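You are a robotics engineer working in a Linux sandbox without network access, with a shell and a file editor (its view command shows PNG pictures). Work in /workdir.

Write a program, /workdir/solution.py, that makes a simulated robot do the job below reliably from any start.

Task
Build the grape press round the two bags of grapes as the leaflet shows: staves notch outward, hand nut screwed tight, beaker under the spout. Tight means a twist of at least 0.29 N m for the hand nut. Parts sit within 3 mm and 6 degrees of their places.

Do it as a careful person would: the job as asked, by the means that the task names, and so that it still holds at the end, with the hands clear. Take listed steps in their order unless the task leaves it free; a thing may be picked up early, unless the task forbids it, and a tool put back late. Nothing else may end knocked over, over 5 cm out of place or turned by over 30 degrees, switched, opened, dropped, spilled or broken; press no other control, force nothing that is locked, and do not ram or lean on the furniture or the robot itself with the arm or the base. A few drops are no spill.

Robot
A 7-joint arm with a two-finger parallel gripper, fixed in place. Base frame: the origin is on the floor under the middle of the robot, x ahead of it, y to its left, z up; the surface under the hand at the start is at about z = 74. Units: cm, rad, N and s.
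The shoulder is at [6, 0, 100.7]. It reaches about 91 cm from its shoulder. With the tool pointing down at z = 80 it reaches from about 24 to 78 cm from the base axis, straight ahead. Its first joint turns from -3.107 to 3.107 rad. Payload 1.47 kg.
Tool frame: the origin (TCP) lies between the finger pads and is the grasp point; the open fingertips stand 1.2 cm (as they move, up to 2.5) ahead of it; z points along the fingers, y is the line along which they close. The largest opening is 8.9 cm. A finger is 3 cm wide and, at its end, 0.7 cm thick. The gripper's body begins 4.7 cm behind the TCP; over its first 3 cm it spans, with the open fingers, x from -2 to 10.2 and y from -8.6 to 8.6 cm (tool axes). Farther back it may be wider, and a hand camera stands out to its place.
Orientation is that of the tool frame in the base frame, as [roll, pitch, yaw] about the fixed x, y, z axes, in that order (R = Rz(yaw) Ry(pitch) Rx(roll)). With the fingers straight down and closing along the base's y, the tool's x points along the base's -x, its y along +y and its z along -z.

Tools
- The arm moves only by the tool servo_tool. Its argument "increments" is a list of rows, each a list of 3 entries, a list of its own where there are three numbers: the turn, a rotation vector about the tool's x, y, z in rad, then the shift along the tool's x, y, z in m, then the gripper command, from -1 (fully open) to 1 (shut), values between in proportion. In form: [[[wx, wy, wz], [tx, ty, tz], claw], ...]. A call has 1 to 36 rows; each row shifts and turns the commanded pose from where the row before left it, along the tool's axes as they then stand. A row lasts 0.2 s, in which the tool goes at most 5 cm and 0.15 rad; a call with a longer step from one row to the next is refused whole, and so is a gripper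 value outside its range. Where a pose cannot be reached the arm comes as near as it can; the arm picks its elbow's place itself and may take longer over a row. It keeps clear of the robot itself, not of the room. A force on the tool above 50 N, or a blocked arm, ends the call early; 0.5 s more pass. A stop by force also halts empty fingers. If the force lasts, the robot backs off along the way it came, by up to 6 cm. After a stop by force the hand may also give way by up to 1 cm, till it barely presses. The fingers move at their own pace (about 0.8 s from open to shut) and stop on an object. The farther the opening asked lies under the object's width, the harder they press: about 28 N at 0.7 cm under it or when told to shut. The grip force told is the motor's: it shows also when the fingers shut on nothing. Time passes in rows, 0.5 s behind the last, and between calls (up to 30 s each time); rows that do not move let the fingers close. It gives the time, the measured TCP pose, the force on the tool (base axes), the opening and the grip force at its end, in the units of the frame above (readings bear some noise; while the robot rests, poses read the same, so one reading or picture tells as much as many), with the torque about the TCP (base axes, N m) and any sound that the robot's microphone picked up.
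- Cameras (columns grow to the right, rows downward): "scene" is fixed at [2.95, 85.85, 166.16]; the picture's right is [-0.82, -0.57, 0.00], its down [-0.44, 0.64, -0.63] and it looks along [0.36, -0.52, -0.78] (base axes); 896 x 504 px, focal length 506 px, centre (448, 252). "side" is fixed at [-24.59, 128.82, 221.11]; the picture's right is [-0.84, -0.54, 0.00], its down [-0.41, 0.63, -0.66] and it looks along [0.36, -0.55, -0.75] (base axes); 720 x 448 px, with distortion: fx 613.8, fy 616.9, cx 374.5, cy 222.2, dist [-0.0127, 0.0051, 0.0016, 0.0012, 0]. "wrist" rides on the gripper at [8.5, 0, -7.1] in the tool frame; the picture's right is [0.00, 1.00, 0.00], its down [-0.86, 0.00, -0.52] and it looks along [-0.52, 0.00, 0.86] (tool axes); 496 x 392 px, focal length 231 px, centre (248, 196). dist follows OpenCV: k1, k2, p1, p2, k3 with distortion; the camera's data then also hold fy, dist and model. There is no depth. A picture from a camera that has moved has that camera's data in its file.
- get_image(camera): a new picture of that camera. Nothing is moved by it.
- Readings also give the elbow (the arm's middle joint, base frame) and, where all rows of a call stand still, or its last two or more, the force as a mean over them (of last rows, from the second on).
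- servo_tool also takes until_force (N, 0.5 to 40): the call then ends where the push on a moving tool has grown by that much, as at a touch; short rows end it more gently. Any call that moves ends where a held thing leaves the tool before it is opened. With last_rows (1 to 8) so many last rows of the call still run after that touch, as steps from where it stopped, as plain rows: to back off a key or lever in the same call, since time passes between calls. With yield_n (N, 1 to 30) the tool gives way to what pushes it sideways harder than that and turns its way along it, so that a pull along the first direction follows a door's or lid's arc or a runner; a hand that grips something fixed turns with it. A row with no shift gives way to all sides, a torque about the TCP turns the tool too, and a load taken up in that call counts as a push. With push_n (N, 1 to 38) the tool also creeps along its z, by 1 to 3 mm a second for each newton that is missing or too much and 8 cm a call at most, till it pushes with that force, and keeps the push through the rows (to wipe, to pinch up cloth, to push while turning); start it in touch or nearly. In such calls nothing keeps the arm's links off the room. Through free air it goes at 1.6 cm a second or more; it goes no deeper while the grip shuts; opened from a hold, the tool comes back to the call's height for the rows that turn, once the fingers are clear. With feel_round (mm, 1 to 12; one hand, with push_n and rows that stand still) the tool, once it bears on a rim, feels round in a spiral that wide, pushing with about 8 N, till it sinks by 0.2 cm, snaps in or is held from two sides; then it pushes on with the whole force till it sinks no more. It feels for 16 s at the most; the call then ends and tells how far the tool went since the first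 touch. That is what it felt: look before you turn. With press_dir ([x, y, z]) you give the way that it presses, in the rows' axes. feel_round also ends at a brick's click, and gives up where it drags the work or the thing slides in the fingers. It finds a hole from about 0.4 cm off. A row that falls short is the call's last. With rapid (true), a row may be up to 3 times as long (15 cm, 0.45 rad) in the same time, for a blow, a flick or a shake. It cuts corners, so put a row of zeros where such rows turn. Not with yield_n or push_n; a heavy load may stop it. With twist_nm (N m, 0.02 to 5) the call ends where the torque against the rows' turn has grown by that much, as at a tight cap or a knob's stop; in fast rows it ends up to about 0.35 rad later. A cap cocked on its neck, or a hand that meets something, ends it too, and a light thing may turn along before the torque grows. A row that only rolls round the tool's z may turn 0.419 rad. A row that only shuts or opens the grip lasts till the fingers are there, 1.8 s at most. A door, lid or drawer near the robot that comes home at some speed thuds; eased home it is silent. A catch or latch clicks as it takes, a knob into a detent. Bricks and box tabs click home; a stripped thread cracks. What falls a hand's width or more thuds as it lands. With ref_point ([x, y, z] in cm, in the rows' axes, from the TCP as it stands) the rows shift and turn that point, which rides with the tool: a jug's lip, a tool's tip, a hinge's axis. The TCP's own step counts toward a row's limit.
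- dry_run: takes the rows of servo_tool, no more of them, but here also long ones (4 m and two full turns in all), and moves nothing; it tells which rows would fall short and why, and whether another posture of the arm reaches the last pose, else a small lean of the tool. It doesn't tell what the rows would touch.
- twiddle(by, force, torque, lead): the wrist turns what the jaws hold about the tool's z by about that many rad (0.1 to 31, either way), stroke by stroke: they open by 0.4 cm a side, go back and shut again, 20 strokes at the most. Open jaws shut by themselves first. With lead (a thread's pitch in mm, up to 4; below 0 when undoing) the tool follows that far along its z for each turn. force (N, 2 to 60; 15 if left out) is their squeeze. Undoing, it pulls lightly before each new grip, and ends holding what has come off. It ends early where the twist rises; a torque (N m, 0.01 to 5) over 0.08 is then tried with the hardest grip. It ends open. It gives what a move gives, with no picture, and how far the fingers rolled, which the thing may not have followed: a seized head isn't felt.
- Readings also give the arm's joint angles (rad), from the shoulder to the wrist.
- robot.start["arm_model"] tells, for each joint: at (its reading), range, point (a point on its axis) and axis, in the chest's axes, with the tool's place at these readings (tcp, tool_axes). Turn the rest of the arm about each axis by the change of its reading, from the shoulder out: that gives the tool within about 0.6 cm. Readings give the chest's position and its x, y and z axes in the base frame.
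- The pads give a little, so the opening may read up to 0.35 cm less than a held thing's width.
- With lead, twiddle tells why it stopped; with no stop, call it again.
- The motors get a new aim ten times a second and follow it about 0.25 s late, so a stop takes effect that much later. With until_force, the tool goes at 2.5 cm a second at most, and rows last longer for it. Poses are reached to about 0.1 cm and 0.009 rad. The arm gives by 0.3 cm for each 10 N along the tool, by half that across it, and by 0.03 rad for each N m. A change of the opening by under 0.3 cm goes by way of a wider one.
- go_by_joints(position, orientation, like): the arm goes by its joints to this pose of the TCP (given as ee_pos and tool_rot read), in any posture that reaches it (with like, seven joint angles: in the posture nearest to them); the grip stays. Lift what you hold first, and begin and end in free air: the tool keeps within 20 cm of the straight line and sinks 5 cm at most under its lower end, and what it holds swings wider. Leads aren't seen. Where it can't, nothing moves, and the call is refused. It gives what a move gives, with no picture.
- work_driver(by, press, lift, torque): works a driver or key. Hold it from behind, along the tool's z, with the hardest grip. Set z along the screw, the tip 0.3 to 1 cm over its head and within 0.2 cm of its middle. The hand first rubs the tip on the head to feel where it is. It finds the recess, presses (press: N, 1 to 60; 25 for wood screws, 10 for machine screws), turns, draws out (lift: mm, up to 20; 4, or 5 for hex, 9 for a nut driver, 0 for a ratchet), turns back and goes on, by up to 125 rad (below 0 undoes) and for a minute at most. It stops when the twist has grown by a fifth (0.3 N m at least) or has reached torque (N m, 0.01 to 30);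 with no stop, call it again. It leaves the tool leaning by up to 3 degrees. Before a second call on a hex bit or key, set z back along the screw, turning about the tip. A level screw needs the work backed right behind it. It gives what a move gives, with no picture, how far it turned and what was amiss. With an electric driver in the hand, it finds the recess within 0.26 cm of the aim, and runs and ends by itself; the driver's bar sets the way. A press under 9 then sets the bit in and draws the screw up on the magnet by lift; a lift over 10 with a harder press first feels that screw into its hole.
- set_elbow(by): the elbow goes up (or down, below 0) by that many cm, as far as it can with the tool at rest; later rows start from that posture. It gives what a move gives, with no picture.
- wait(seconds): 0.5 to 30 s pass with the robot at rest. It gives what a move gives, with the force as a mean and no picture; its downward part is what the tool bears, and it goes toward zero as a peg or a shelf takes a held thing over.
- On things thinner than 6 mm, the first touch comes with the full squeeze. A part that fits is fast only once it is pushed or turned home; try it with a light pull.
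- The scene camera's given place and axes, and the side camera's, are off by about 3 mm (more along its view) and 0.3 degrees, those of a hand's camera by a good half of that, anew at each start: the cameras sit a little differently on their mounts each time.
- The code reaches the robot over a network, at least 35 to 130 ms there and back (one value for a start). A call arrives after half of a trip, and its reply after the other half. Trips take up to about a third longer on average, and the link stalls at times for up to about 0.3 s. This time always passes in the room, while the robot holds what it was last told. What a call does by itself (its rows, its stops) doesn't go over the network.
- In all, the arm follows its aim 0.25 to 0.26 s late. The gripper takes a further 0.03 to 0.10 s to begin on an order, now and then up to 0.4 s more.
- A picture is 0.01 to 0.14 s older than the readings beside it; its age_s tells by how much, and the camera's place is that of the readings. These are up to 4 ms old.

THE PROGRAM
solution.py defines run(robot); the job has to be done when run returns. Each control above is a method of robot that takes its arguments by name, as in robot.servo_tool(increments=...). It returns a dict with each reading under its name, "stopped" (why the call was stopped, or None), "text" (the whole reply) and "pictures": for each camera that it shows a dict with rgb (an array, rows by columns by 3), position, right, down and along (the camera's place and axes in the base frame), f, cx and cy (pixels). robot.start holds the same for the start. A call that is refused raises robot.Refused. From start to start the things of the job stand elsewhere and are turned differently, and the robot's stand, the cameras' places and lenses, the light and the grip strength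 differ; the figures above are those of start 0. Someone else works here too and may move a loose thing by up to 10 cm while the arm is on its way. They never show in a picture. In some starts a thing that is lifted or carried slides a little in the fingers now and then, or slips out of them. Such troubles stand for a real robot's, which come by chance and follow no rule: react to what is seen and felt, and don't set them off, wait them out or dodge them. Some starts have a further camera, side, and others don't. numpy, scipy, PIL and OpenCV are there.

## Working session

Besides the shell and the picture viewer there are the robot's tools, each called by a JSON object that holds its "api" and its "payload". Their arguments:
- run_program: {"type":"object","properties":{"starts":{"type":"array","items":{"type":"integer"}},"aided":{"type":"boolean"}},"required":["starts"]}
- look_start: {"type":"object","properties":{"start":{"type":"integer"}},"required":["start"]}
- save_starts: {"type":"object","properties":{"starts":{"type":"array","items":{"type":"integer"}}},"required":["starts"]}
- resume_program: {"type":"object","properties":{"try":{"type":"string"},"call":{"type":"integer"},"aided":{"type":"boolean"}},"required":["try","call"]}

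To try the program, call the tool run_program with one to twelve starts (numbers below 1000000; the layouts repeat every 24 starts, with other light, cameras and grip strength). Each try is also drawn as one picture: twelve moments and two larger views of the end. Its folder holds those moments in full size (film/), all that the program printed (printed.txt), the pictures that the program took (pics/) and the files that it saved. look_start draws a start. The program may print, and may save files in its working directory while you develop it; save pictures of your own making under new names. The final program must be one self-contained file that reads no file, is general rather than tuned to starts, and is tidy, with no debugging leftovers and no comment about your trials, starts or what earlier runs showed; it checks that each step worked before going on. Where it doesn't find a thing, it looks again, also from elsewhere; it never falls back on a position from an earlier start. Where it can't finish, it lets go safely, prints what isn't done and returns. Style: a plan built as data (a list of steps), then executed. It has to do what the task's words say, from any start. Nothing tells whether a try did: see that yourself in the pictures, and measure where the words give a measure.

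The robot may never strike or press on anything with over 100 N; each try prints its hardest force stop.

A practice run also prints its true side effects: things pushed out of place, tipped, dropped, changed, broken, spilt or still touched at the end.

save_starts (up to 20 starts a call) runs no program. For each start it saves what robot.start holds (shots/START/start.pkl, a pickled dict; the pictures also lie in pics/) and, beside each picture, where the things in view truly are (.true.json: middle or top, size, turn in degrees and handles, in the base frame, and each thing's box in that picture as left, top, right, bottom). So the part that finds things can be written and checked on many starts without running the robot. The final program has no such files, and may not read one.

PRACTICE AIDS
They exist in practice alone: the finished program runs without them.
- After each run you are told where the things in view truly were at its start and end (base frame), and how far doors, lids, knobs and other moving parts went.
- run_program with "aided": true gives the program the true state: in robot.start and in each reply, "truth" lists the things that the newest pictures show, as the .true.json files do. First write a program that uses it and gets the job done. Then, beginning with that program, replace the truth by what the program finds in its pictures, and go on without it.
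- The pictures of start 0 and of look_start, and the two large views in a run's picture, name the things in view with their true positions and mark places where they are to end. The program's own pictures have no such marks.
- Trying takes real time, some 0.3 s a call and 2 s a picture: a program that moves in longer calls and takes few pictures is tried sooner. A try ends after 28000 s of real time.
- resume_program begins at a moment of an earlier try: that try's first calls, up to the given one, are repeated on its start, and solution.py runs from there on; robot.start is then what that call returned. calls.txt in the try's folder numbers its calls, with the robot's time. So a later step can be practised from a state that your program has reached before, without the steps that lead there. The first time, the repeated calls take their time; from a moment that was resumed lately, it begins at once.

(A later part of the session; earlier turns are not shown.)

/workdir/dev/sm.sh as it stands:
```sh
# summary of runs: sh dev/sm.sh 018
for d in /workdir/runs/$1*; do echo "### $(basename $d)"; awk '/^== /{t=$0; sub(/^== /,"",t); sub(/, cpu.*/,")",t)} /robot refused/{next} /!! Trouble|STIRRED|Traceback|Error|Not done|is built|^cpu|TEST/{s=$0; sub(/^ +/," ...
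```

{"api": "run_program", "payload": {"starts": [112,113,114,115,116,117,118,119,120,121,122,123], "aided": true}}

```text
start 112: the program ran to its end; ended at 1169 s after 641 calls; force stops 0; side effects: none; picture: runs/033_start112/film.png
truly, at the start (base frame, cm): juice beaker middle [62.7, -3.8, 76.3], turned -78.0 degrees; bag of grapes middle [51.8, 12.9, 78.0], turned -29.0 degrees; half round plate middle [30.1, -13.3, 75.3], turned 162.0 degrees; press block middle [34.5, 6.9, 76.2], turned 35.0 degrees; bag of grapes middle [37.3, -6.0, 78.0], turned -176.0 degrees; half round plate middle [47.6, -5.4, 76.4], turned 85.0 degrees; press block middle [31.8, 31.0, 75.1], turned 74.0 degrees; basket stave middle [30.7, 71.8, 79.7], turned -87.0 degrees; basket stave middle [31.1, 65.6, 79.7], turned -87.0 degrees; basket stave middle [31.4, 59.4, 79.7], turned -87.0 degrees; basket stave middle [31.8, 53.2, 79.7], turned -87.0 degrees; basket stave middle [36.9, 72.1, 79.7], turned -87.0 degrees; basket stave middle [37.3, 65.9, 79.7], turned -87.0 degrees; basket stave middle [37.6, 59.8, 79.7], turned -87.0 degrees; basket stave middle [38.0, 53.6, 79.7], turned -87.0 degrees; basket hoop middle [46.4, 66.2, 75.9], turned -92.0 degrees
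truly, at the end (base frame, cm): juice beaker middle [46.5, 26.4, 77.5], turned -151.0 degrees; bag of grapes middle [49.2, 37.9, 84.1], turned -90.0 degrees; half round plate middle [43.8, 37.9, 88.3], turned 90.0 degrees; press block middle [46.5, 39.7, 90.7], turned -180.0 degrees; bag of grapes middle [43.8, 37.9, 84.1], turned 91.0 degrees; half round plate middle [49.3, 37.8, 88.3], turned -90.0 degrees; press block middle [46.5, 36.1, 90.7], turned -180.0 degrees; basket stave middle [42.6, 41.7, 85.8], turned -135.0 degrees; basket stave middle [50.3, 41.7, 85.8], turned 135.0 degrees; basket stave middle [50.3, 34.0, 85.8], turned 45.0 degrees; basket stave middle [42.6, 34.0, 85.8], turned -45.0 degrees; basket stave middle [46.5, 43.3, 85.8], turned -180.0 degrees; basket stave middle [51.9, 37.8, 85.8], turned 90.0 degrees; basket stave middle [46.5, 32.4, 85.8], turned 0.0 degrees; basket stave middle [41.0, 37.8, 85.8], turned -90.0 degrees; basket hoop middle [46.5, 37.9, 89.2], turned -90.0 degrees

start 113: the program ran to its end; ended at 1274 s after 732 calls; force stops 0; side effects: none; picture: runs/033_start113/film.png
truly, at the start (base frame, cm): juice beaker middle [42.8, -23.7, 77.4], turned -52.0 degrees; bag of grapes middle [67.6, -4.7, 78.0], turned 98.0 degrees; half round plate middle [55.4, -31.4, 75.3], turned -171.0 degrees; press block middle [59.8, -11.8, 76.2], turned 164.0 degrees; bag of grapes middle [56.8, 0.9, 76.7], turned -167.0 degrees; half round plate middle [75.6, -12.6, 75.3], turned -89.0 degrees; press block middle [50.0, -5.9, 76.2], turned 90.0 degrees; basket stave middle [46.2, 58.5, 79.7], turned -102.0 degrees; basket stave middle [44.9, 52.4, 79.7], turned -102.0 degrees; basket stave middle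 [43.7, 46.4, 79.7], turned -102.0 degrees; basket stave middle [42.4, 40.3, 79.7], turned -102.0 degrees; basket stave middle [52.3, 57.3, 79.7], turned -102.0 degrees; basket stave middle [51.0, 51.2, 79.7], turned -102.0 degrees; basket stave middle [49.8, 45.1, 79.7], turned -102.0 degrees; basket stave middle [48.5, 39.0, 79.7], turned -102.0 degrees; basket hoop middle [64.7, 55.8, 75.9], turned 165.0 degrees
truly, at the end (base frame, cm): juice beaker middle [56.5, 6.3, 77.5], turned -86.0 degrees; bag of grapes middle [59.2, 17.9, 84.1], turned -91.0 degrees; half round plate middle [53.8, 17.8, 88.3], turned 90.0 degrees; press block middle [56.6, 19.7, 90.7], turned -180.0 degrees; bag of grapes middle [53.9, 17.9, 84.1], turned 89.0 degrees; half round plate middle [59.3, 17.8, 88.3], turned -90.0 degrees; press block middle [56.6, 16.1, 90.7], turned -180.0 degrees; basket stave middle [52.7, 21.7, 85.8], turned -135.0 degrees; basket stave middle [60.4, 21.6, 85.8], turned 135.0 degrees; basket stave middle [60.4, 13.9, 85.8], turned 45.0 degrees; basket stave middle [52.6, 13.9, 85.8], turned -45.0 degrees; basket stave middle [56.5, 23.2, 85.8], turned 180.0 degrees; basket stave middle [62.0, 17.8, 85.8], turned 90.0 degrees; basket stave middle [56.5, 12.4, 85.8], turned 0.0 degrees; basket stave middle [51.0, 17.8, 85.8], turned -90.0 degrees; basket hoop middle [56.5, 17.8, 89.2], turned -90.0 degrees

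start 114: the program ran to its end; ended at 1150 s after 623 calls; force stops 0; side effects: none; picture: runs/033_start114/film.png
truly, at the start (base frame, cm): juice beaker middle [74.0, -21.4, 76.3], turned -175.0 degrees; bag of grapes middle [65.7, -8.0, 78.0], turned -90.0 degrees; half round plate middle [59.3, -4.7, 76.4], turned 77.0 degrees; press block middle [39.1, -14.1, 76.2], turned -100.0 degrees; bag of grapes middle [65.7, -20.4, 78.0], turned -90.0 degrees; half round plate middle [60.4, -31.4, 75.3], turned -167.0 degrees; press block middle [46.3, -13.2, 76.2], turned -77.0 degrees; basket stave middle [45.2, 55.4, 79.7], turned -99.0 degrees; basket stave middle [44.3, 49.2, 79.7], turned -99.0 degrees; basket stave middle [43.3, 43.1, 79.7], turned -99.0 degrees; basket stave middle [42.4, 37.0, 79.7], turned -99.0 degrees; basket stave middle [51.4, 54.4, 79.7], turned -99.0 degrees; basket stave middle [50.4, 48.3, 79.7], turned -99.0 degrees; basket stave middle [49.5, 42.2, 79.7], turned -99.0 degrees; basket stave middle [48.5, 36.0, 79.7], turned -99.0 degrees; basket hoop middle [64.3, 40.8, 75.9], turned 95.0 degrees
truly, at the end (base frame, cm): juice beaker middle [56.4, 6.5, 77.5], turned -85.0 degrees; bag of grapes middle [59.2, 17.8, 84.1], turned -92.0 degrees; half round plate middle [59.2, 17.8, 88.3], turned -90.0 degrees; press block middle [56.5, 19.7, 90.7], turned 0.0 degrees; bag of grapes middle [53.9, 17.8, 84.1], turned 91.0 degrees; half round plate middle [53.8, 17.9, 88.3], turned 90.0 degrees; press block middle [56.5, 16.2, 90.7], turned 0.0 degrees; basket stave middle [52.6, 21.7, 85.8], turned -135.0 degrees; basket stave middle [60.3, 21.7, 85.8], turned 135.0 degrees; basket stave middle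 [60.3, 13.9, 85.8], turned 45.0 degrees; basket stave middle [52.7, 14.0, 85.8], turned -45.0 degrees; basket stave middle [56.5, 23.3, 85.8], turned 180.0 degrees; basket stave middle [61.9, 17.8, 85.8], turned 90.0 degrees; basket stave middle [56.5, 12.4, 85.8], turned -1.0 degrees; basket stave middle [51.1, 17.8, 85.8], turned -90.0 degrees; basket hoop middle [56.5, 17.8, 89.2], turned -90.0 degrees

start 115: the program ran to its end; ended at 1141 s after 659 calls; force stops 0; side effects: none; picture: runs/033_start115/film.png
truly, at the start (base frame, cm): juice beaker middle [36.0, -14.8, 76.3], turned 150.0 degrees; bag of grapes middle [73.7, -2.5, 76.9], turned -6.0 degrees; half round plate middle [59.7, 4.2, 76.4], turned 171.0 degrees; press block middle [40.9, 11.0, 75.1], turned -175.0 degrees; bag of grapes middle [65.0, -16.6, 78.0], turned -94.0 degrees; half round plate middle [58.4, -11.9, 76.4], turned -87.0 degrees; press block middle [46.6, -21.0, 75.1], turned -170.0 degrees; basket stave middle [40.4, 65.1, 79.7], turned -92.0 degrees; basket stave middle [40.2, 58.9, 79.7], turned -92.0 degrees; basket stave middle [40.0, 52.7, 79.7], turned -92.0 degrees; basket stave middle [39.9, 46.5, 79.7], turned -92.0 degrees; basket stave middle [46.6, 64.9, 79.7], turned -92.0 degrees; basket stave middle [46.4, 58.7, 79.7], turned -92.0 degrees; basket stave middle [46.2, 52.5, 79.7], turned -92.0 degrees; basket stave middle [46.1, 46.3, 79.7], turned -92.0 degrees; basket hoop middle [61.7, 54.7, 75.9], turned -38.0 degrees
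truly, at the end (base frame, cm): juice beaker middle [56.5, 16.4, 77.5], turned 105.0 degrees; bag of grapes middle [59.2, 27.8, 84.1], turned -92.0 degrees; half round plate middle [59.3, 27.8, 88.3], turned -90.0 degrees; press block middle [56.5, 26.1, 90.7], turned -180.0 degrees; bag of grapes middle [53.9, 28.0, 84.1], turned 91.0 degrees; half round plate middle [53.6, 27.8, 88.3], turned 90.0 degrees; press block middle [56.3, 29.7, 90.7], turned 0.0 degrees; basket stave middle [60.4, 31.7, 85.8], turned 135.0 degrees; basket stave middle [60.3, 24.0, 85.8], turned 45.0 degrees; basket stave middle [52.6, 24.0, 85.8], turned -45.0 degrees; basket stave middle [56.5, 33.3, 85.8], turned 180.0 degrees; basket stave middle [61.9, 27.8, 85.8], turned 90.0 degrees; basket stave middle [56.5, 22.4, 85.8], turned 0.0 degrees; basket stave middle [51.0, 27.8, 85.8], turned -90.0 degrees; basket hoop middle [56.5, 27.9, 89.2], turned 90.0 degrees; pressure disc middle [56.5, 27.9, 92.4], turned -84.0 degrees

start 116: the program ran to its end; ended at 1556 s after 821 calls; force stops 0; side effects: none; picture: runs/033_start116/film.png
truly, at the start (base frame, cm): juice beaker middle [22.6, -53.0, 76.3], turned 135.0 degrees; bag of grapes middle [42.7, -61.6, 76.9], turned 88.0 degrees; half round plate middle [48.4, -41.4, 76.4], turned -67.0 degrees; press block middle [12.7, -41.2, 75.1], turned -21.0 degrees; bag of grapes middle [38.2, -50.0, 78.0], turned 55.0 degrees; half round plate middle [27.0, -42.0, 76.4], turned 38.0 degrees; press block middle [41.1, -32.5, 76.2], turned -29.0 degrees; basket stave middle [73.5, 15.6, 79.7], turned -140.0 degrees; basket stave middle [68.7, 11.6, 79.7], turned -140.0 degrees; basket stave middle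 [64.0, 7.6, 79.7], turned -140.0 degrees; basket stave middle [59.3, 3.6, 79.7], turned -140.0 degrees; basket stave middle [77.5, 10.8, 79.7], turned -140.0 degrees; basket stave middle [72.7, 6.8, 79.7], turned -140.0 degrees; basket stave middle [68.0, 2.8, 79.7], turned -140.0 degrees; basket stave middle [63.3, -1.2, 79.7], turned -140.0 degrees; basket hoop middle [88.4, -0.9, 75.8], turned 17.0 degrees
truly, at the end (base frame, cm): juice beaker middle [51.6, -28.2, 77.5], turned 77.0 degrees; bag of grapes middle [57.8, -18.3, 84.1], turned 46.0 degrees; half round plate middle [61.6, -22.4, 88.3], turned -135.0 degrees; press block middle [60.9, -19.0, 90.7], turned 134.0 degrees; bag of grapes middle [61.5, -22.2, 84.1], turned -137.0 degrees; half round plate middle [57.7, -18.3, 88.3], turned 44.0 degrees; press block middle [58.4, -21.6, 90.7], turned 134.0 degrees; basket stave middle [59.6, -14.9, 85.8], turned 180.0 degrees; basket stave middle [65.1, -20.3, 85.8], turned 90.0 degrees; basket stave middle [59.6, -25.7, 85.8], turned 0.0 degrees; basket stave middle [54.1, -20.3, 85.8], turned -90.0 degrees; basket stave middle [63.4, -16.4, 85.8], turned 135.0 degrees; basket stave middle [63.5, -24.2, 85.8], turned 45.0 degrees; basket stave middle [55.8, -24.1, 85.8], turned -45.0 degrees; basket stave middle [55.8, -16.4, 85.8], turned -135.0 degrees; basket hoop middle [59.6, -20.2, 89.2], turned 45.0 degrees

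start 117: the program ran to its end; ended at 1216 s after 702 calls; force stops 0; side effects: none; picture: runs/033_start117/film.png
truly, at the start (base frame, cm): juice beaker middle [47.7, -28.4, 76.8], turned 168.0 degrees; bag of grapes middle [84.7, -13.6, 76.9], turned -73.0 degrees; half round plate middle [68.2, -6.9, 76.4], turned -90.0 degrees; press block middle [57.9, -3.4, 76.2], turned 103.0 degrees; bag of grapes middle [61.5, -31.4, 76.9], turned 162.0 degrees; half round plate middle [68.3, -19.3, 76.4], turned -90.0 degrees; press block middle [75.8, -20.1, 76.2], turned -142.0 degrees; basket stave middle [51.9, 55.2, 79.7], turned -91.0 degrees; basket stave middle [51.8, 49.0, 79.7], turned -91.0 degrees; basket stave middle [51.7, 42.8, 79.7], turned -91.0 degrees; basket stave middle [51.5, 36.6, 79.7], turned -91.0 degrees; basket stave middle [58.1, 55.1, 79.7], turned -91.0 degrees; basket stave middle [58.0, 48.9, 79.7], turned -91.0 degrees; basket stave middle [57.9, 42.7, 79.7], turned -91.0 degrees; basket stave middle [57.7, 36.5, 79.7], turned -91.0 degrees; basket hoop middle [73.1, 50.2, 75.9], turned -82.0 degrees
truly, at the end (base frame, cm): juice beaker middle [66.4, 6.5, 77.5], turned -159.0 degrees; bag of grapes middle [69.3, 17.8, 84.1], turned -90.0 degrees; half round plate middle [69.5, 17.9, 88.3], turned -90.0 degrees; press block middle [66.6, 16.1, 90.7], turned 180.0 degrees; bag of grapes middle [63.8, 17.9, 84.1], turned 91.0 degrees; half round plate middle [63.8, 17.9, 88.3], turned 90.0 degrees; press block middle [66.5, 19.7, 90.7], turned 0.0 degrees; basket stave middle [62.6, 21.7, 85.8], turned -135.0 degrees; basket stave middle [70.4, 21.7, 85.8], turned 135.0 degrees; basket stave middle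 [70.4, 14.0, 85.8], turned 45.0 degrees; basket stave middle [62.7, 14.0, 85.8], turned -45.0 degrees; basket stave middle [66.5, 23.3, 85.8], turned 180.0 degrees; basket stave middle [72.0, 17.8, 85.8], turned 90.0 degrees; basket stave middle [66.5, 12.4, 85.8], turned 0.0 degrees; basket stave middle [61.0, 17.8, 85.8], turned -90.0 degrees; basket hoop middle [66.5, 17.9, 89.2], turned -90.0 degrees

start 118: the program ran to its end; ended at 1186 s after 651 calls; force stops 0; side effects: none; picture: runs/033_start118/film.png
truly, at the start (base frame, cm): juice beaker middle [28.8, -55.6, 77.4], turned -17.0 degrees; bag of grapes middle [28.9, -28.8, 78.0], turned -126.0 degrees; half round plate middle [32.9, -38.7, 76.4], turned -132.0 degrees; press block middle [31.9, -17.8, 75.1], turned 37.0 degrees; bag of grapes middle [13.0, -53.2, 77.1], turned -166.0 degrees; half round plate middle [24.6, -47.9, 76.4], turned -132.0 degrees; press block middle [43.3, -52.1, 75.1], turned 34.0 degrees; basket stave middle [65.8, 16.8, 79.7], turned -115.0 degrees; basket stave middle [63.1, 11.2, 79.7], turned -115.0 degrees; basket stave middle [60.4, 5.6, 79.7], turned -115.0 degrees; basket stave middle [57.8, 0.0, 79.7], turned -115.0 degrees; basket stave middle [71.4, 14.2, 79.7], turned -115.0 degrees; basket stave middle [68.7, 8.6, 79.7], turned -115.0 degrees; basket stave middle [66.0, 3.0, 79.7], turned -115.0 degrees; basket stave middle [63.4, -2.6, 79.7], turned -115.0 degrees; basket hoop middle [76.9, -4.0, 75.9], turned 46.0 degrees
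truly, at the end (base frame, cm): juice beaker middle [44.4, -28.4, 77.5], turned -67.0 degrees; bag of grapes middle [54.5, -22.3, 84.1], turned -134.0 degrees; half round plate middle [54.5, -22.3, 88.3], turned -135.0 degrees; press block middle [51.3, -21.6, 90.7], turned 135.0 degrees; bag of grapes middle [50.6, -18.4, 84.1], turned 44.0 degrees; half round plate middle [50.7, -18.4, 88.3], turned 45.0 degrees; press block middle [53.9, -18.9, 90.7], turned 135.0 degrees; basket stave middle [52.5, -14.9, 85.8], turned -180.0 degrees; basket stave middle [58.0, -20.3, 85.8], turned 90.0 degrees; basket stave middle [48.7, -24.2, 85.8], turned -45.0 degrees; basket stave middle [48.7, -16.5, 85.8], turned -135.0 degrees; basket stave middle [56.4, -16.5, 85.8], turned 135.0 degrees; basket stave middle [56.4, -24.2, 85.8], turned 45.0 degrees; basket stave middle [52.5, -25.7, 85.8], turned 0.0 degrees; basket stave middle [47.1, -20.3, 85.8], turned -90.0 degrees; basket hoop middle [52.6, -20.2, 89.2], turned -135.0 degrees

start 119: the program ran to its end; ended at 1192 s after 659 calls; force stops 0; side effects: none; picture: runs/033_start119/film.png
truly, at the start (base frame, cm): juice beaker middle [29.2, -65.0, 76.3], turned -7.0 degrees; bag of grapes middle [48.9, -47.9, 78.0], turned 92.0 degrees; half round plate middle [40.0, -44.6, 76.4], turned -131.0 degrees; press block middle [36.9, -36.6, 76.2], turned -177.0 degrees; bag of grapes middle [40.2, -59.1, 78.0], turned 14.0 degrees; half round plate middle [29.8, -51.8, 76.4], turned -58.0 degrees; press block middle [10.2, -49.7, 75.1], turned -66.0 degrees; basket stave middle [76.2, 14.4, 79.7], turned -147.0 degrees; basket stave middle [71.0, 11.0, 79.7], turned -147.0 degrees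; basket stave middle [65.7, 7.7, 79.7], turned -147.0 degrees; basket stave middle [60.5, 4.3, 79.7], turned -147.0 degrees; basket stave middle [79.5, 9.1, 79.7], turned -147.0 degrees; basket stave middle [74.3, 5.8, 79.7], turned -147.0 degrees; basket stave middle [69.1, 2.5, 79.7], turned -147.0 degrees; basket stave middle [63.8, -0.9, 79.7], turned -147.0 degrees; basket hoop middle [83.2, 0.1, 75.9], turned 34.0 degrees
truly, at the end (base frame, cm): juice beaker middle [47.9, -31.9, 77.5], turned -56.0 degrees; bag of grapes middle [58.1, -25.5, 84.1], turned -134.0 degrees; half round plate middle [58.2, -25.9, 88.3], turned -135.0 degrees; press block middle [54.9, -25.1, 90.7], turned -45.0 degrees; bag of grapes middle [54.1, -22.0, 84.1], turned -133.0 degrees; half round plate middle [54.2, -21.9, 88.3], turned 45.0 degrees; press block middle [57.3, -22.5, 90.7], turned 135.0 degrees; basket stave middle [56.1, -18.4, 85.8], turned 180.0 degrees; basket stave middle [61.5, -23.8, 85.8], turned 90.0 degrees; basket stave middle [56.1, -29.3, 85.8], turned 0.0 degrees; basket stave middle [50.6, -23.8, 85.8], turned -90.0 degrees; basket stave middle [59.9, -20.0, 85.8], turned 135.0 degrees; basket stave middle [59.9, -27.7, 85.8], turned 45.0 degrees; basket stave middle [52.2, -27.7, 85.8], turned -45.0 degrees; basket stave middle [52.2, -20.0, 85.8], turned -135.0 degrees; basket hoop middle [56.1, -23.9, 89.2], turned 45.0 degrees

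start 120: the program ran to its end; ended at 1286 s after 708 calls; force stops 0; side effects: none; picture: runs/033_start120/film.png
truly, at the start (base frame, cm): juice beaker middle [40.4, 12.5, 77.4], turned -86.0 degrees; bag of grapes middle [59.0, 12.5, 78.0], turned -157.0 degrees; half round plate middle [24.6, -11.5, 75.3], turned 124.0 degrees; press block middle [55.1, -12.4, 76.2], turned -10.0 degrees; bag of grapes middle [62.3, -3.2, 76.9], turned -124.0 degrees; half round plate middle [40.4, -6.7, 76.4], turned -56.0 degrees; press block middle [31.9, 23.4, 75.1], turned -165.0 degrees; basket stave middle [32.3, 70.5, 79.7], turned -94.0 degrees; basket stave middle [31.9, 64.3, 79.7], turned -94.0 degrees; basket stave middle [31.5, 58.1, 79.7], turned -94.0 degrees; basket stave middle [31.0, 51.9, 79.7], turned -94.0 degrees; basket stave middle [38.5, 70.1, 79.7], turned -94.0 degrees; basket stave middle [38.1, 63.9, 79.7], turned -94.0 degrees; basket stave middle [37.6, 57.7, 79.7], turned -94.0 degrees; basket stave middle [37.2, 51.5, 79.7], turned -94.0 degrees; basket hoop middle [53.2, 69.5, 75.9], turned 56.0 degrees
truly, at the end (base frame, cm): juice beaker middle [46.4, 21.4, 77.5], turned -171.0 degrees; bag of grapes middle [49.3, 32.8, 84.1], turned -92.0 degrees; half round plate middle [43.8, 32.9, 88.3], turned 90.0 degrees; press block middle [46.6, 34.7, 90.7], turned 0.0 degrees; bag of grapes middle [43.9, 32.8, 84.1], turned 91.0 degrees; half round plate middle [49.3, 32.7, 88.3], turned -90.0 degrees; press block middle [46.5, 31.0, 90.7], turned 178.0 degrees; basket stave middle [42.6, 36.7, 85.8], turned -135.0 degrees; basket stave middle [50.3, 36.7, 85.8], turned 135.0 degrees; basket stave middle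 [50.4, 29.0, 85.8], turned 45.0 degrees; basket stave middle [42.6, 29.0, 85.8], turned -45.0 degrees; basket stave middle [46.5, 38.2, 85.8], turned -180.0 degrees; basket stave middle [51.9, 32.8, 85.8], turned 90.0 degrees; basket stave middle [46.5, 27.4, 85.8], turned 0.0 degrees; basket stave middle [41.1, 32.8, 85.8], turned -90.0 degrees; basket hoop middle [46.5, 32.7, 89.2], turned 90.0 degrees

start 121: the program ran to its end; ended at 1108 s after 610 calls; force stops 0; side effects: none; picture: runs/033_start121/film.png
truly, at the start (base frame, cm): juice beaker middle [27.3, -27.3, 77.4], turned 108.0 degrees; bag of grapes middle [28.9, -40.1, 78.0], turned -57.0 degrees; half round plate middle [36.8, -21.0, 76.4], turned 122.0 degrees; press block middle [48.4, -38.2, 75.1], turned 60.0 degrees; bag of grapes middle [35.2, -51.9, 77.6], turned 112.0 degrees; half round plate middle [12.9, -39.0, 75.3], turned -178.0 degrees; press block middle [25.2, -12.2, 75.1], turned 21.0 degrees; basket stave middle [71.9, 27.8, 79.7], turned -140.0 degrees; basket stave middle [67.1, 23.8, 79.7], turned -140.0 degrees; basket stave middle [62.4, 19.8, 79.7], turned -140.0 degrees; basket stave middle [57.6, 15.9, 79.7], turned -140.0 degrees; basket stave middle [75.8, 23.0, 79.7], turned -140.0 degrees; basket stave middle [71.1, 19.1, 79.7], turned -140.0 degrees; basket stave middle [66.3, 15.1, 79.7], turned -140.0 degrees; basket stave middle [61.6, 11.1, 79.7], turned -140.0 degrees; basket hoop middle [80.6, 9.9, 75.9], turned 32.0 degrees
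truly, at the end (base frame, cm): juice beaker middle [47.9, -17.7, 77.5], turned 41.0 degrees; bag of grapes middle [58.0, -11.7, 84.1], turned -136.0 degrees; half round plate middle [58.1, -11.7, 88.3], turned -136.0 degrees; press block middle [54.8, -11.0, 90.7], turned 134.0 degrees; bag of grapes middle [54.3, -7.8, 84.1], turned 46.0 degrees; half round plate middle [54.1, -7.7, 88.3], turned 44.0 degrees; press block middle [57.4, -8.4, 90.7], turned 134.0 degrees; basket stave middle [56.1, -4.2, 85.8], turned 179.0 degrees; basket stave middle [61.5, -9.7, 85.8], turned 90.0 degrees; basket stave middle [56.1, -15.2, 85.8], turned 0.0 degrees; basket stave middle [50.6, -9.7, 85.8], turned -90.0 degrees; basket stave middle [59.9, -5.9, 85.8], turned 135.0 degrees; basket stave middle [59.9, -13.6, 85.8], turned 45.0 degrees; basket stave middle [52.2, -13.5, 85.8], turned -45.0 degrees; basket stave middle [52.2, -5.8, 85.8], turned -135.0 degrees; basket hoop middle [56.0, -9.7, 89.2], turned 45.0 degrees

start 122: the program ran to its end; ended at 1123 s after 646 calls; force stops 0; side effects: none; picture: runs/033_start122/film.png
truly, at the start (base frame, cm): juice beaker middle [54.3, -3.6, 76.3], turned 76.0 degrees; bag of grapes middle [59.1, 30.1, 78.0], turned 52.0 degrees; half round plate middle [46.1, 54.3, 75.3], turned 148.0 degrees; press block middle [29.9, 30.6, 75.1], turned -48.0 degrees; bag of grapes middle [55.0, 15.1, 78.0], turned -5.0 degrees; half round plate middle [76.0, 25.3, 75.3], turned 135.0 degrees; press block middle [43.8, 25.8, 76.2], turned -25.0 degrees; basket stave middle [-1.9, 62.6, 79.7], turned -44.0 degrees; basket stave middle [2.6, 58.3, 79.7], turned -44.0 degrees; basket stave middle [7.1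, 54.0, 79.7], turned -44.0 degrees; basket stave middle [11.5, 49.7, 79.7], turned -44.0 degrees; basket stave middle [2.5, 67.1, 79.7], turned -44.0 degrees; basket stave middle [6.9, 62.8, 79.7], turned -44.0 degrees; basket stave middle [11.4, 58.5, 79.7], turned -44.0 degrees; basket stave middle [15.8, 54.2, 79.7], turned -44.0 degrees; basket hoop middle [19.1, 75.4, 75.9], turned 127.0 degrees
truly, at the end (base frame, cm): juice beaker middle [42.5, 37.3, 77.5], turned 56.0 degrees; bag of grapes middle [36.4, 47.4, 84.1], turned -46.0 degrees; half round plate middle [36.5, 47.5, 88.3], turned -45.0 degrees; press block middle [35.7, 44.2, 90.7], turned 45.0 degrees; bag of grapes middle [32.5, 43.7, 84.1], turned 136.0 degrees; half round plate middle [32.5, 43.6, 88.3], turned 135.0 degrees; press block middle [33.1, 46.9, 90.7], turned 45.0 degrees; basket stave middle [29.0, 45.5, 85.8], turned -90.0 degrees; basket stave middle [34.5, 50.9, 85.8], turned 180.0 degrees; basket stave middle [39.9, 45.5, 85.8], turned 90.0 degrees; basket stave middle [34.4, 40.0, 85.8], turned 0.0 degrees; basket stave middle [30.6, 49.4, 85.8], turned -135.0 degrees; basket stave middle [38.3, 49.3, 85.8], turned 135.0 degrees; basket stave middle [38.3, 41.6, 85.8], turned 45.0 degrees; basket stave middle [30.6, 41.6, 85.8], turned -45.0 degrees; basket hoop middle [34.4, 45.5, 89.2], turned 135.0 degrees

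start 123: the program ran to its end; ended at 1248 s after 686 calls; force stops 0; side effects: none; picture: runs/033_start123/film.png
truly, at the start (base frame, cm): juice beaker middle [41.1, -21.5, 77.4], turned 170.0 degrees; bag of grapes middle [64.0, -0.5, 78.0], turned 31.0 degrees; half round plate middle [57.0, -25.5, 75.3], turned -168.0 degrees; press block middle [37.4, 9.0, 75.1], turned 162.0 degrees; bag of grapes middle [68.5, -13.6, 78.0], turned -70.0 degrees; half round plate middle [58.9, -15.4, 76.4], turned -90.0 degrees; press block middle [72.2, 10.7, 75.1], turned -98.0 degrees; basket stave middle [40.4, 59.6, 79.7], turned -91.0 degrees; basket stave middle [40.2, 53.4, 79.7], turned -91.0 degrees; basket stave middle [40.1, 47.2, 79.7], turned -91.0 degrees; basket stave middle [40.0, 41.0, 79.7], turned -91.0 degrees; basket stave middle [46.6, 59.5, 79.7], turned -91.0 degrees; basket stave middle [46.4, 53.3, 79.7], turned -91.0 degrees; basket stave middle [46.3, 47.1, 79.7], turned -91.0 degrees; basket stave middle [46.1, 40.9, 79.7], turned -91.0 degrees; basket hoop middle [62.5, 59.9, 75.8], turned 118.0 degrees
truly, at the end (base frame, cm): juice beaker middle [56.5, 11.3, 77.5], turned 131.0 degrees; bag of grapes middle [59.2, 22.8, 84.1], turned -88.0 degrees; half round plate middle [53.8, 22.8, 88.3], turned 90.0 degrees; press block middle [56.5, 24.6, 90.7], turned -180.0 degrees; bag of grapes middle [53.9, 22.8, 84.1], turned 89.0 degrees; half round plate middle [59.4, 22.8, 88.3], turned -90.0 degrees; press block middle [56.6, 21.0, 90.7], turned 180.0 degrees; basket stave middle [52.7, 26.7, 85.8], turned -135.0 degrees; basket stave middle [60.4, 26.7, 85.8], turned 135.0 degrees; basket stave middle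 [60.4, 19.0, 85.8], turned 45.0 degrees; basket stave middle [52.7, 19.0, 85.8], turned -45.0 degrees; basket stave middle [56.5, 28.3, 85.8], turned -180.0 degrees; basket stave middle [62.0, 22.8, 85.8], turned 90.0 degrees; basket stave middle [56.5, 17.4, 85.8], turned 0.0 degrees; basket stave middle [51.1, 22.8, 85.8], turned -90.0 degrees; basket hoop middle [56.5, 22.9, 89.2], turned 90.0 degrees
```

```bash
cd /workdir; sort -k2 -n /tmp/mem.log | head -3; ps aux | head -30; sh dev/sm.sh 033 2>&1 | tail -80
```

```text
05:08:56 1057
05:08:51 1058
05:08:01 1060
USER       PID %CPU %MEM    VSZ   RSS TTY      STAT START   TIME COMMAND
root         1  0.4  0.3  67896 14908 ?        S<Ll Dec22   4:41 /process_api --firecracker-init --addr 0.0.0.0:2024 --max-ws-buffer-size 32768 --block-local-connections --log-vsock-port 5002 --control-vsock-port 5001 --listen-vsock-port 2024 --tcp-readiness-only --auth-required
root         2  0.0  0.0      0     0 ?        S    Dec22   0:00 [kthreadd]
root         3  0.0  0.0      0     0 ?        S    Dec22   0:00 [pool_workqueue_release]
root         4  0.0  0.0      0     0 ?        I<   Dec22   0:00 [kworker/R-rcu_gp]
root         5  0.0  0.0      0     0 ?        I<   Dec22   0:00 [kworker/R-sync_wq]
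root         6  0.0  0.0      0     0 ?        I<   Dec22   0:00 [kworker/R-kvfree_rcu_reclaim]
root         7  0.0  0.0      0     0 ?        I<   Dec22   0:00 [kworker/R-slub_flushwq]
root         8  0.0  0.0      0     0 ?        I<   Dec22   0:00 [kworker/R-netns]
root        10  0.0  0.0      0     0 ?        I<   Dec22   0:00 [kworker/0:0H-kblockd]
root        13  0.0  0.0      0     0 ?        I<   Dec22   0:00 [kworker/R-mm_percpu_wq]
root        14  0.0  0.0      0     0 ?        S    Dec22   0:01 [ksoftirqd/0]
root        15  0.0  0.0      0     0 ?        I    Dec22   0:09 [rcu_preempt]
root        16  0.0  0.0      0     0 ?        S    Dec22   0:00 [rcu_exp_par_gp_kthread_worker/0]
root        17  0.0  0.0      0     0 ?        S    Dec22   0:00 [rcu_exp_gp_kthread_worker]
root        18  0.0  0.0      0     0 ?        S    Dec22   0:00 [migration/0]
root        19  0.0  0.0      0     0 ?        I<   Dec22   0:00 [kworker/R-vmap_drain]
root        20  0.0  0.0      0     0 ?        I<   Dec22   0:00 [kworker/R-vmap_drain_helpers]
root        21  0.0  0.0      0     0 ?        S    Dec22   0:00 [cpuhp/0]
root        22  0.0  0.0      0     0 ?        S    Dec22   0:00 [cpuhp/1]
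root        23  0.0  0.0      0     0 ?        S    Dec22   0:00 [migration/1]
root        24  0.0  0.0      0     0 ?        S    Dec22   0:01 [ksoftirqd/1]
root        26  0.0  0.0      0     0 ?        I<   Dec22   0:00 [kworker/1:0H-kblockd]
root        27  0.0  0.0      0     0 ?        S    Dec22   0:00 [kdevtmpfs]
root        28  0.0  0.0      0     0 ?        I<   Dec22   0:00 [kworker/R-inet_frag_wq]
root        29  0.0  0.0      0     0 ?        I    Dec22   0:00 [rcu_tasks_kthread]
root        30  0.0  0.0      0     0 ?        I    Dec22   0:00 [rcu_tasks_rude_kthread]
root        31  0.0  0.0      0     0 ?        I<   Dec22   0:00 [kworker/R-cgroup_pidlist_destroy]
root        32  0.0  0.0      0     0 ?        S    Dec22   0:00 [kauditd]
root        33  0.0  0.0      0     0 ?        S<   Dec22   0:00 [pr/ttyS0]
### 033_start112
  bag 1 /1 (call 54): the bag has moved
  bag 1 /2 (call 61): the bag is not where it was
    found bag [33.79 2.40 1.11] u-0,0 y63.5 0.8
  hand nut /2 (call 635): The press is built and the hand nut is tight.
  hand nut /2 (call 635): cpu 113
### 033_start113
  beaker under the spout /1 (call 0): the bag sits askew in the fingers
  hoop /1 (call 396): the part slipped out of the fingers
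    found hoop [-39.87 9.10 1.10] u-0,-0 y-107.7 0.73
  hand nut /2 (call 727): The press is built and the hand nut is tight.
  hand nut /2 (call 727): cpu 114
### 033_start114
  half plate 1 /1 (call 383): STIRRED hand nut [36.75 2.39 1.10] u0,0 y124.6
  half plate 1 /2 (call 410): the hand nut is not where it was
    found hand nut [37.34 -3.56 1.10] u0,0 y64.1 0.76
  hand nut /2 (call 618): The press is built and the hand nut is tight.
  hand nut /2 (call 618): cpu 107
### 033_start115
  hand nut /2 (call 653): The press is built and the hand nut is tight.
  hand nut /2 (call 653): cpu 89
### 033_start116
  stave 3 /2 (call 210): STIRRED bag [0.16 2.79 7.12] u-37,-29 y1.1
  stave 4 /1 (call 219): STIRRED stave [-28.89 -16.10 1.10] u-0,-0 y-4.7
  stave 4 /2 (call 271): the stave is not where it was
    found stave [13.33 10.17 0.89] u-878,479v y61.6 0.56
  stave 4 /3 (call 281): TEST drag stave [13.37 10.14 0.80] u-882,471v y62.0
  stave 4 /4 (call 313): STIRRED washer [8.37 15.76 0.00] u0,-0 y145.0
    found washer [11.84 16.77 0.00] u-0,0 y133.8 0.75
    found stave [16.80 11.13 0.67] u-870,491 y60.3 0.55
  stave 5 /1 (call 389): STIRRED stave [-35.07 -15.60 1.10] u-0,-0 y-4.7
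  stave 5 /1 (call 389): STIRRED stave [-34.57 -9.42 1.10] u-0,-0 y-4.7
     x2
  hand nut /2 (call 814): The press is built and the hand nut is tight.
  hand nut /2 (call 814): cpu 240
### 033_start117
  hand nut /2 (call 697): The press is built and the hand nut is tight.
  hand nut /2 (call 697): cpu 99
### 033_start118
  hand nut /3 (call 646): The press is built and the hand nut is tight.
  hand nut /3 (call 646): cpu 120
### 033_start119
  bag 2 /1 (call 85): the part slipped out of the fingers
    found bag [27.92 16.26 3.44] u543,763v y144.9 0.68
  hand nut /2 (call 653): The press is built and the hand nut is tight.
  hand nut /2 (call 653): cpu 99
### 033_start120
  beaker under the spout /1 (call 0): the beaker has moved
  beaker under the spout /2 (call 31): the beaker is not where it was
    found beaker [26.71 -10.84 1.11] u-0,0 y91.0 0.82
  half plate 2 /1 (call 455): the part slipped out of the fingers
    found half plate [36.05 -6.44 1.11] u-0,0 y-159.4 0.71
    found block [9.32 20.05 0.01] u0,0 y-131.8 0.73
     x2
  hand nut /2 (call 703): The press is built and the hand nut is tight.
  hand nut /2 (call 703): cpu 98
### 033_start121
  hand nut /2 (call 605): The press is built and the hand nut is tight.
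  hand nut /2 (call 605): cpu 87
### 033_start122
  hand nut /3 (call 641): The press is built and the hand nut is tight.
  hand nut /3 (call 641): cpu 98
### 033_start123
  hand nut /3 (call 679): The press is built and the hand nut is tight.
  hand nut /3 (call 679): cpu 100
```

```bash
cd /workdir; ls runs/033_start115; tail -30 runs/033_start115/printed.txt
```

```text
calls.txt
film
film.png
log.pkl
pics
printed.txt
solution.py
  #637 go_by  t963 L[27.17 -13.93 5.71] u-1,-11 y66.1 F[ 0.  -0.6 -0.9] o5.29  
  #638 go_by  t964 L[27.19 -13.93 8.52] u-1,-11 y66.1 F[-0.2 -0.3 -1.1] o5.29  
  #639 go_by  t964 L[27.19 -13.92 8.49] u-1,-11 y66.1 F[ 0.2 -0.3 -0.1] o5.29  
  #640 PIC 168
    held: change [-0.032, -0.003, -0.008, -0.001, -0.012, -0.001] 0.8537362937515058 [27.19 -13.97 8.50] u-3,1 y66.1
    put hand nut [0.00 -0.00 19.50] u-0,0 y-0.0
  #641 go_by  t966 L[27.26 -13.94 12.51] u-3,-1 y66.1 F[-0.8  0.4  0.2] o5.29  
  #642 go_by  t968 L[0.02 -0.02 23.27] u-2,-1 y60.0 F[-0.1  0.7 -1.6] o5.29  
  #643 PIC 169
    held: change [0.001, -0.0, -0.001, 0.001, -0.002, -0.0] 0.8280302094268798 [0.02 -0.02 23.27] u-0,2 y60.0
  #644 servo3 u6 t970 L[-0.05 -0.07 22.29] u-0,2 y60.0 F[ 0.6  0.  -0.9] o5.29  
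  #645 PIC 170
    held: change [-0.017, -0.001, 0.011, 0.0, -0.003, -0.001] 0.8015388100117727 [-0.05 -0.09 22.28] u-0,5 y60.1
  #646 servo1 u10 t971 L[0.05 0.02 22.17] u-0,5 y60.1 F[ 0.   0.6 -1.4] o5.29  
  #647 servo23 u8 t975 L[0.02 -0.01 20.50] u-0,-1 y60.1 F[ 1.8  1.7 -0.4] o5.29 STOP stopped in row 16: touch 
  #648 twidd b20 l1.75 t0.42 t1038 L[0.00 0.05 20.02] u15,-24 y-70.1 F[-0.1  0.2 -0.6] o6.66  {'fingers rolled': 17.977, 'strokes': 7}
  #649 twidd b20 l1.75 t0.42 t1097 L[-0.02 0.05 19.56] u22,-11 y-70.2 F[-0.4 -0.3  0.6] o6.65  {'fingers rolled': 15.708, 'strokes': 6}
  #650 twidd b20 l1.75 t0.42 t1131 L[-0.02 0.14 19.43] u-0,12 y69.0 F[-0.5  0.5  0.1] o6.5 STOP the twist at the wrist rose to the torque asked for {'fingers rolled': 4.52, 'strokes': 4}
  #651 servo3  t1132 T[-0.00 0.10 21.84] u-2,5v y98.9 F[ 0.4 -0.1 -0.7] o6.24  
  #652 servo3  t1133 T[-0.00 0.10 21.84] u-2,5v y98.9 F[ 0.3 -0.4  0.2] o6.86  
  #653 servo8 u14 t1136 T[-0.03 0.06 25.76] u-2,5v y98.9 F[ 0.4 -0.1  0.3] o6.86  
== hand nut /2 (call 653, cpu 88)
  #654 go_by  t1138 T[-3.48 -1.17 31.81] u258,146v y162.7 F[-1.  -1.   1.6] o6.86  
  #655 PIC 171
  #656 go_by  t1140 T[4.66 -0.27 31.38] u-372,72v y74.2 F[ 0.3 -0.6  0.1] o6.86  
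  #657 PIC 172
    examine hand nut: [0.05 0.04 19.52] u-10,-1 y82.2 trust 0.85 lead 10 moved [0.16 0.23] each [0.8  0.87]
  #658 servo1 u15 t1141 T[4.63 -0.28 31.37] u-371,72v y74.4 F[0.4 0.  0.3] o6.86  
The press is built and the hand nut is tight.
cpu 89                                                                                                                                                                                                                                                                                                                                                                                                                                                                                                                                                                                                                                                                                                                                                                                                                                                                                                                                                                                                                                                                                                                                                                                                                                                                                                                                                                                                                                                                                                                                                                                                                                                                                                                                                                                                                                                                                                                                                                                                                                                                                                                                                                                                                              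                                                                                                                                                                                                                                                                                                                                                                                                                                                                                                                                                                                                                                                                                                                                                                                                                                                                                          
```

View /workdir/runs/033_start115/film.png

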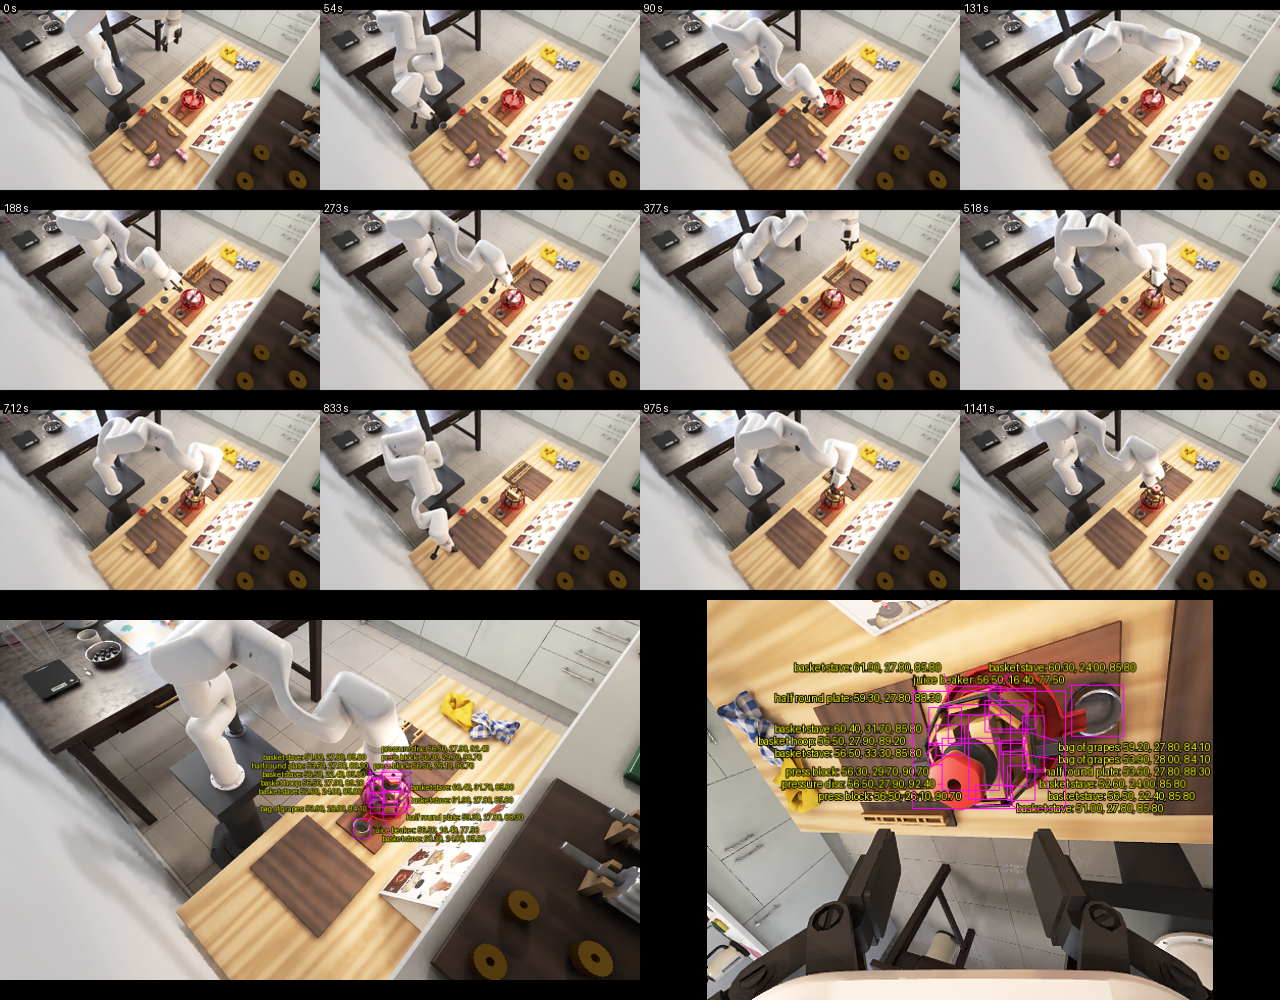

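```bash
cd /workdir; ps aux | grep -v '\[' | head; grep -n "examine stave" runs/033_start115/printed.txt | cut -c1-160; ls runs/033_start115/pics | tail -4; ls runs/033_start115/film
```

```text
USER       PID %CPU %MEM    VSZ   RSS TTY      STAT START   TIME COMMAND
root         1  0.4  0.4  69656 16620 ?        S<Ll Dec22   4:41 /process_api --firecracker-init --addr 0.0.0.0:2024 --max-ws-buffer-size 32768 --block-local-connections --log-vsock-port 5002 --control-vsock-port 5001 --listen-vsock-port 2024 --tcp-readiness-only --auth-required
agent      444  0.0  0.0   6080  3596 ?        Ss   Dec22   0:00 bash /dev/fd/3
agent    20558  0.0  0.0   5820  2688 ?        S    04:45   0:00 bash /dev/fd/3
agent    22233  0.0  0.0   7696  3416 ?        S    05:20   0:00 sleep 5
agent    22241  0.0  0.0   6080  3332 ?        S    05:20   0:00 bash /dev/fd/3
agent    22242  0.0  0.0   5820  2780 ?        S    05:20   0:00 bash /dev/fd/3
agent    22244  0.0  0.1   7112  4236 ?        R    05:20   0:00 ps aux
165:    examine stave: [-18.47 -10.46 1.10] u-0,-0 y-1.5 trust 0.76 lead 10 moved [0.03 0.  ] each [0.71 0.79]
196:    examine stave: [0.06 -5.42 7.16] u-5,-3 y-0.1 trust 0.75 lead 10 moved [1.06 0.  ] each [0.78 0.57]
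202:    examine stave: [-18.69 -16.73 1.10] u-0,-0 y-1.7 trust 0.67 lead 10 moved [0.06 0.  ] each [0.66 0.66]
236:    examine stave: [3.86 -3.84 7.19] u3,3 y45.1 trust 0.77 lead 10 moved [0.8  0.01] each [0.7  0.78]
242:    examine stave: [-24.69 -10.30 1.10] u-0,-0 y-1.7 trust 0.70 lead 10 moved [0.02 0.  ] each [0.64 0.75]
275:    examine stave: [5.48 0.07 7.19] u-1,-1 y89.7 trust 0.73 lead 10 moved [0.79 0.01] each [0.59 0.8 ]
283:    examine stave: [-24.87 -16.52 1.10] u-0,-0 y-1.9 trust 0.70 lead 10 moved [0.02 0.01] each [0.7  0.68]
320:    examine stave: [3.89 3.93 7.26] u-1,-3 y134.7 trust 0.73 lead 10 moved [0.61 0.01] each [0.65 0.68]
327:    examine stave: [-30.89 -10.16 1.10] u-0,-0 y-1.2 trust 0.64 lead 10 moved [0. 0.] each [0.61 0.65]
370:    examine stave: [-0.07 5.38 7.17] u4,12 y-179.9 trust 0.69 lead 10 moved [1.   0.01] each [0.46 0.73]
376:    examine stave: [-31.11 -16.34 1.10] u-0,-0 y-2.0 trust 0.68 lead 10 moved [0.06 0.01] each [0.67 0.66]
408:    examine stave: [-3.82 3.88 7.22] u-5,-3 y-135.3 trust 0.70 lead 10 moved [0.7  0.01] each [0.68 0.51]
414:    examine stave: [-37.13 -9.95 1.10] u-0,-0 y-1.3 trust 0.67 lead 10 moved [0.07 0.  ] each [0.67 0.66]
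455:    examine stave: [-5.39 0.03 7.20] u-7,0 y-90.2 trust 0.75 lead 10 moved [0.91 0.01] each [0.74 0.7 ]
461:    examine stave: [-37.30 -16.19 1.10] u-0,-0 y-1.5 trust 0.69 lead 10 moved [0.05 0.  ] each [0.68 0.69]
493:    examine stave: [-3.67 -3.89 7.11] u-17,-5 y-44.8 trust 0.68 lead 10 moved [0.91 0.02] each [0.79 0.33]
712_wrist.json
712_wrist.png
714_wrist.json
714_wrist.png
00_0s.png
01_54s.png
02_90s.png
03_131s.png
04_188s.png
05_273s.png
06_377s.png
07_518s.png
08_712s.png
09_833s.png
10_975s.png
11_1141s.png
```

```bash
cd /workdir; ps -o pid,ppid,lstart,cmd -u agent; python - <<'E'
from PIL import Image
import glob
fs=sorted(glob.glob('runs/033_start115/pics/*_wrist.png'))
sel=[fs[-2],fs[-1],fs[-8],fs[-9]]
im=Image.new('RGB',(496*2,392*2))
for i,f in enumerate(sel):
    im.paste(Image.open(f),(496*(i%2),392*(i//2)))
im=im.resize((1488,1176),Image.LANCZOS); im.save('v/c115.png'); print(sel)
E
```

```text
  PID  PPID                  STARTED CMD
  444   443 Tue Dec 22 13:21:23 2026 bash /dev/fd/3
20558     1 Wed Dec 23 04:45:07 2026 bash /dev/fd/3
22261 20558 Wed Dec 23 05:20:27 2026 sleep 5
22267   444 Wed Dec 23 05:20:31 2026 bash /dev/fd/3
22268 22267 Wed Dec 23 05:20:31 2026 bash /dev/fd/3
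22270 22268 Wed Dec 23 05:20:31 2026 ps -o pid,ppid,lstart,cmd -u agent
['runs/033_start115/pics/712_wrist.png', 'runs/033_start115/pics/714_wrist.png', 'runs/033_start115/pics/681_wrist.png', 'runs/033_start115/pics/679_wrist.png']
```

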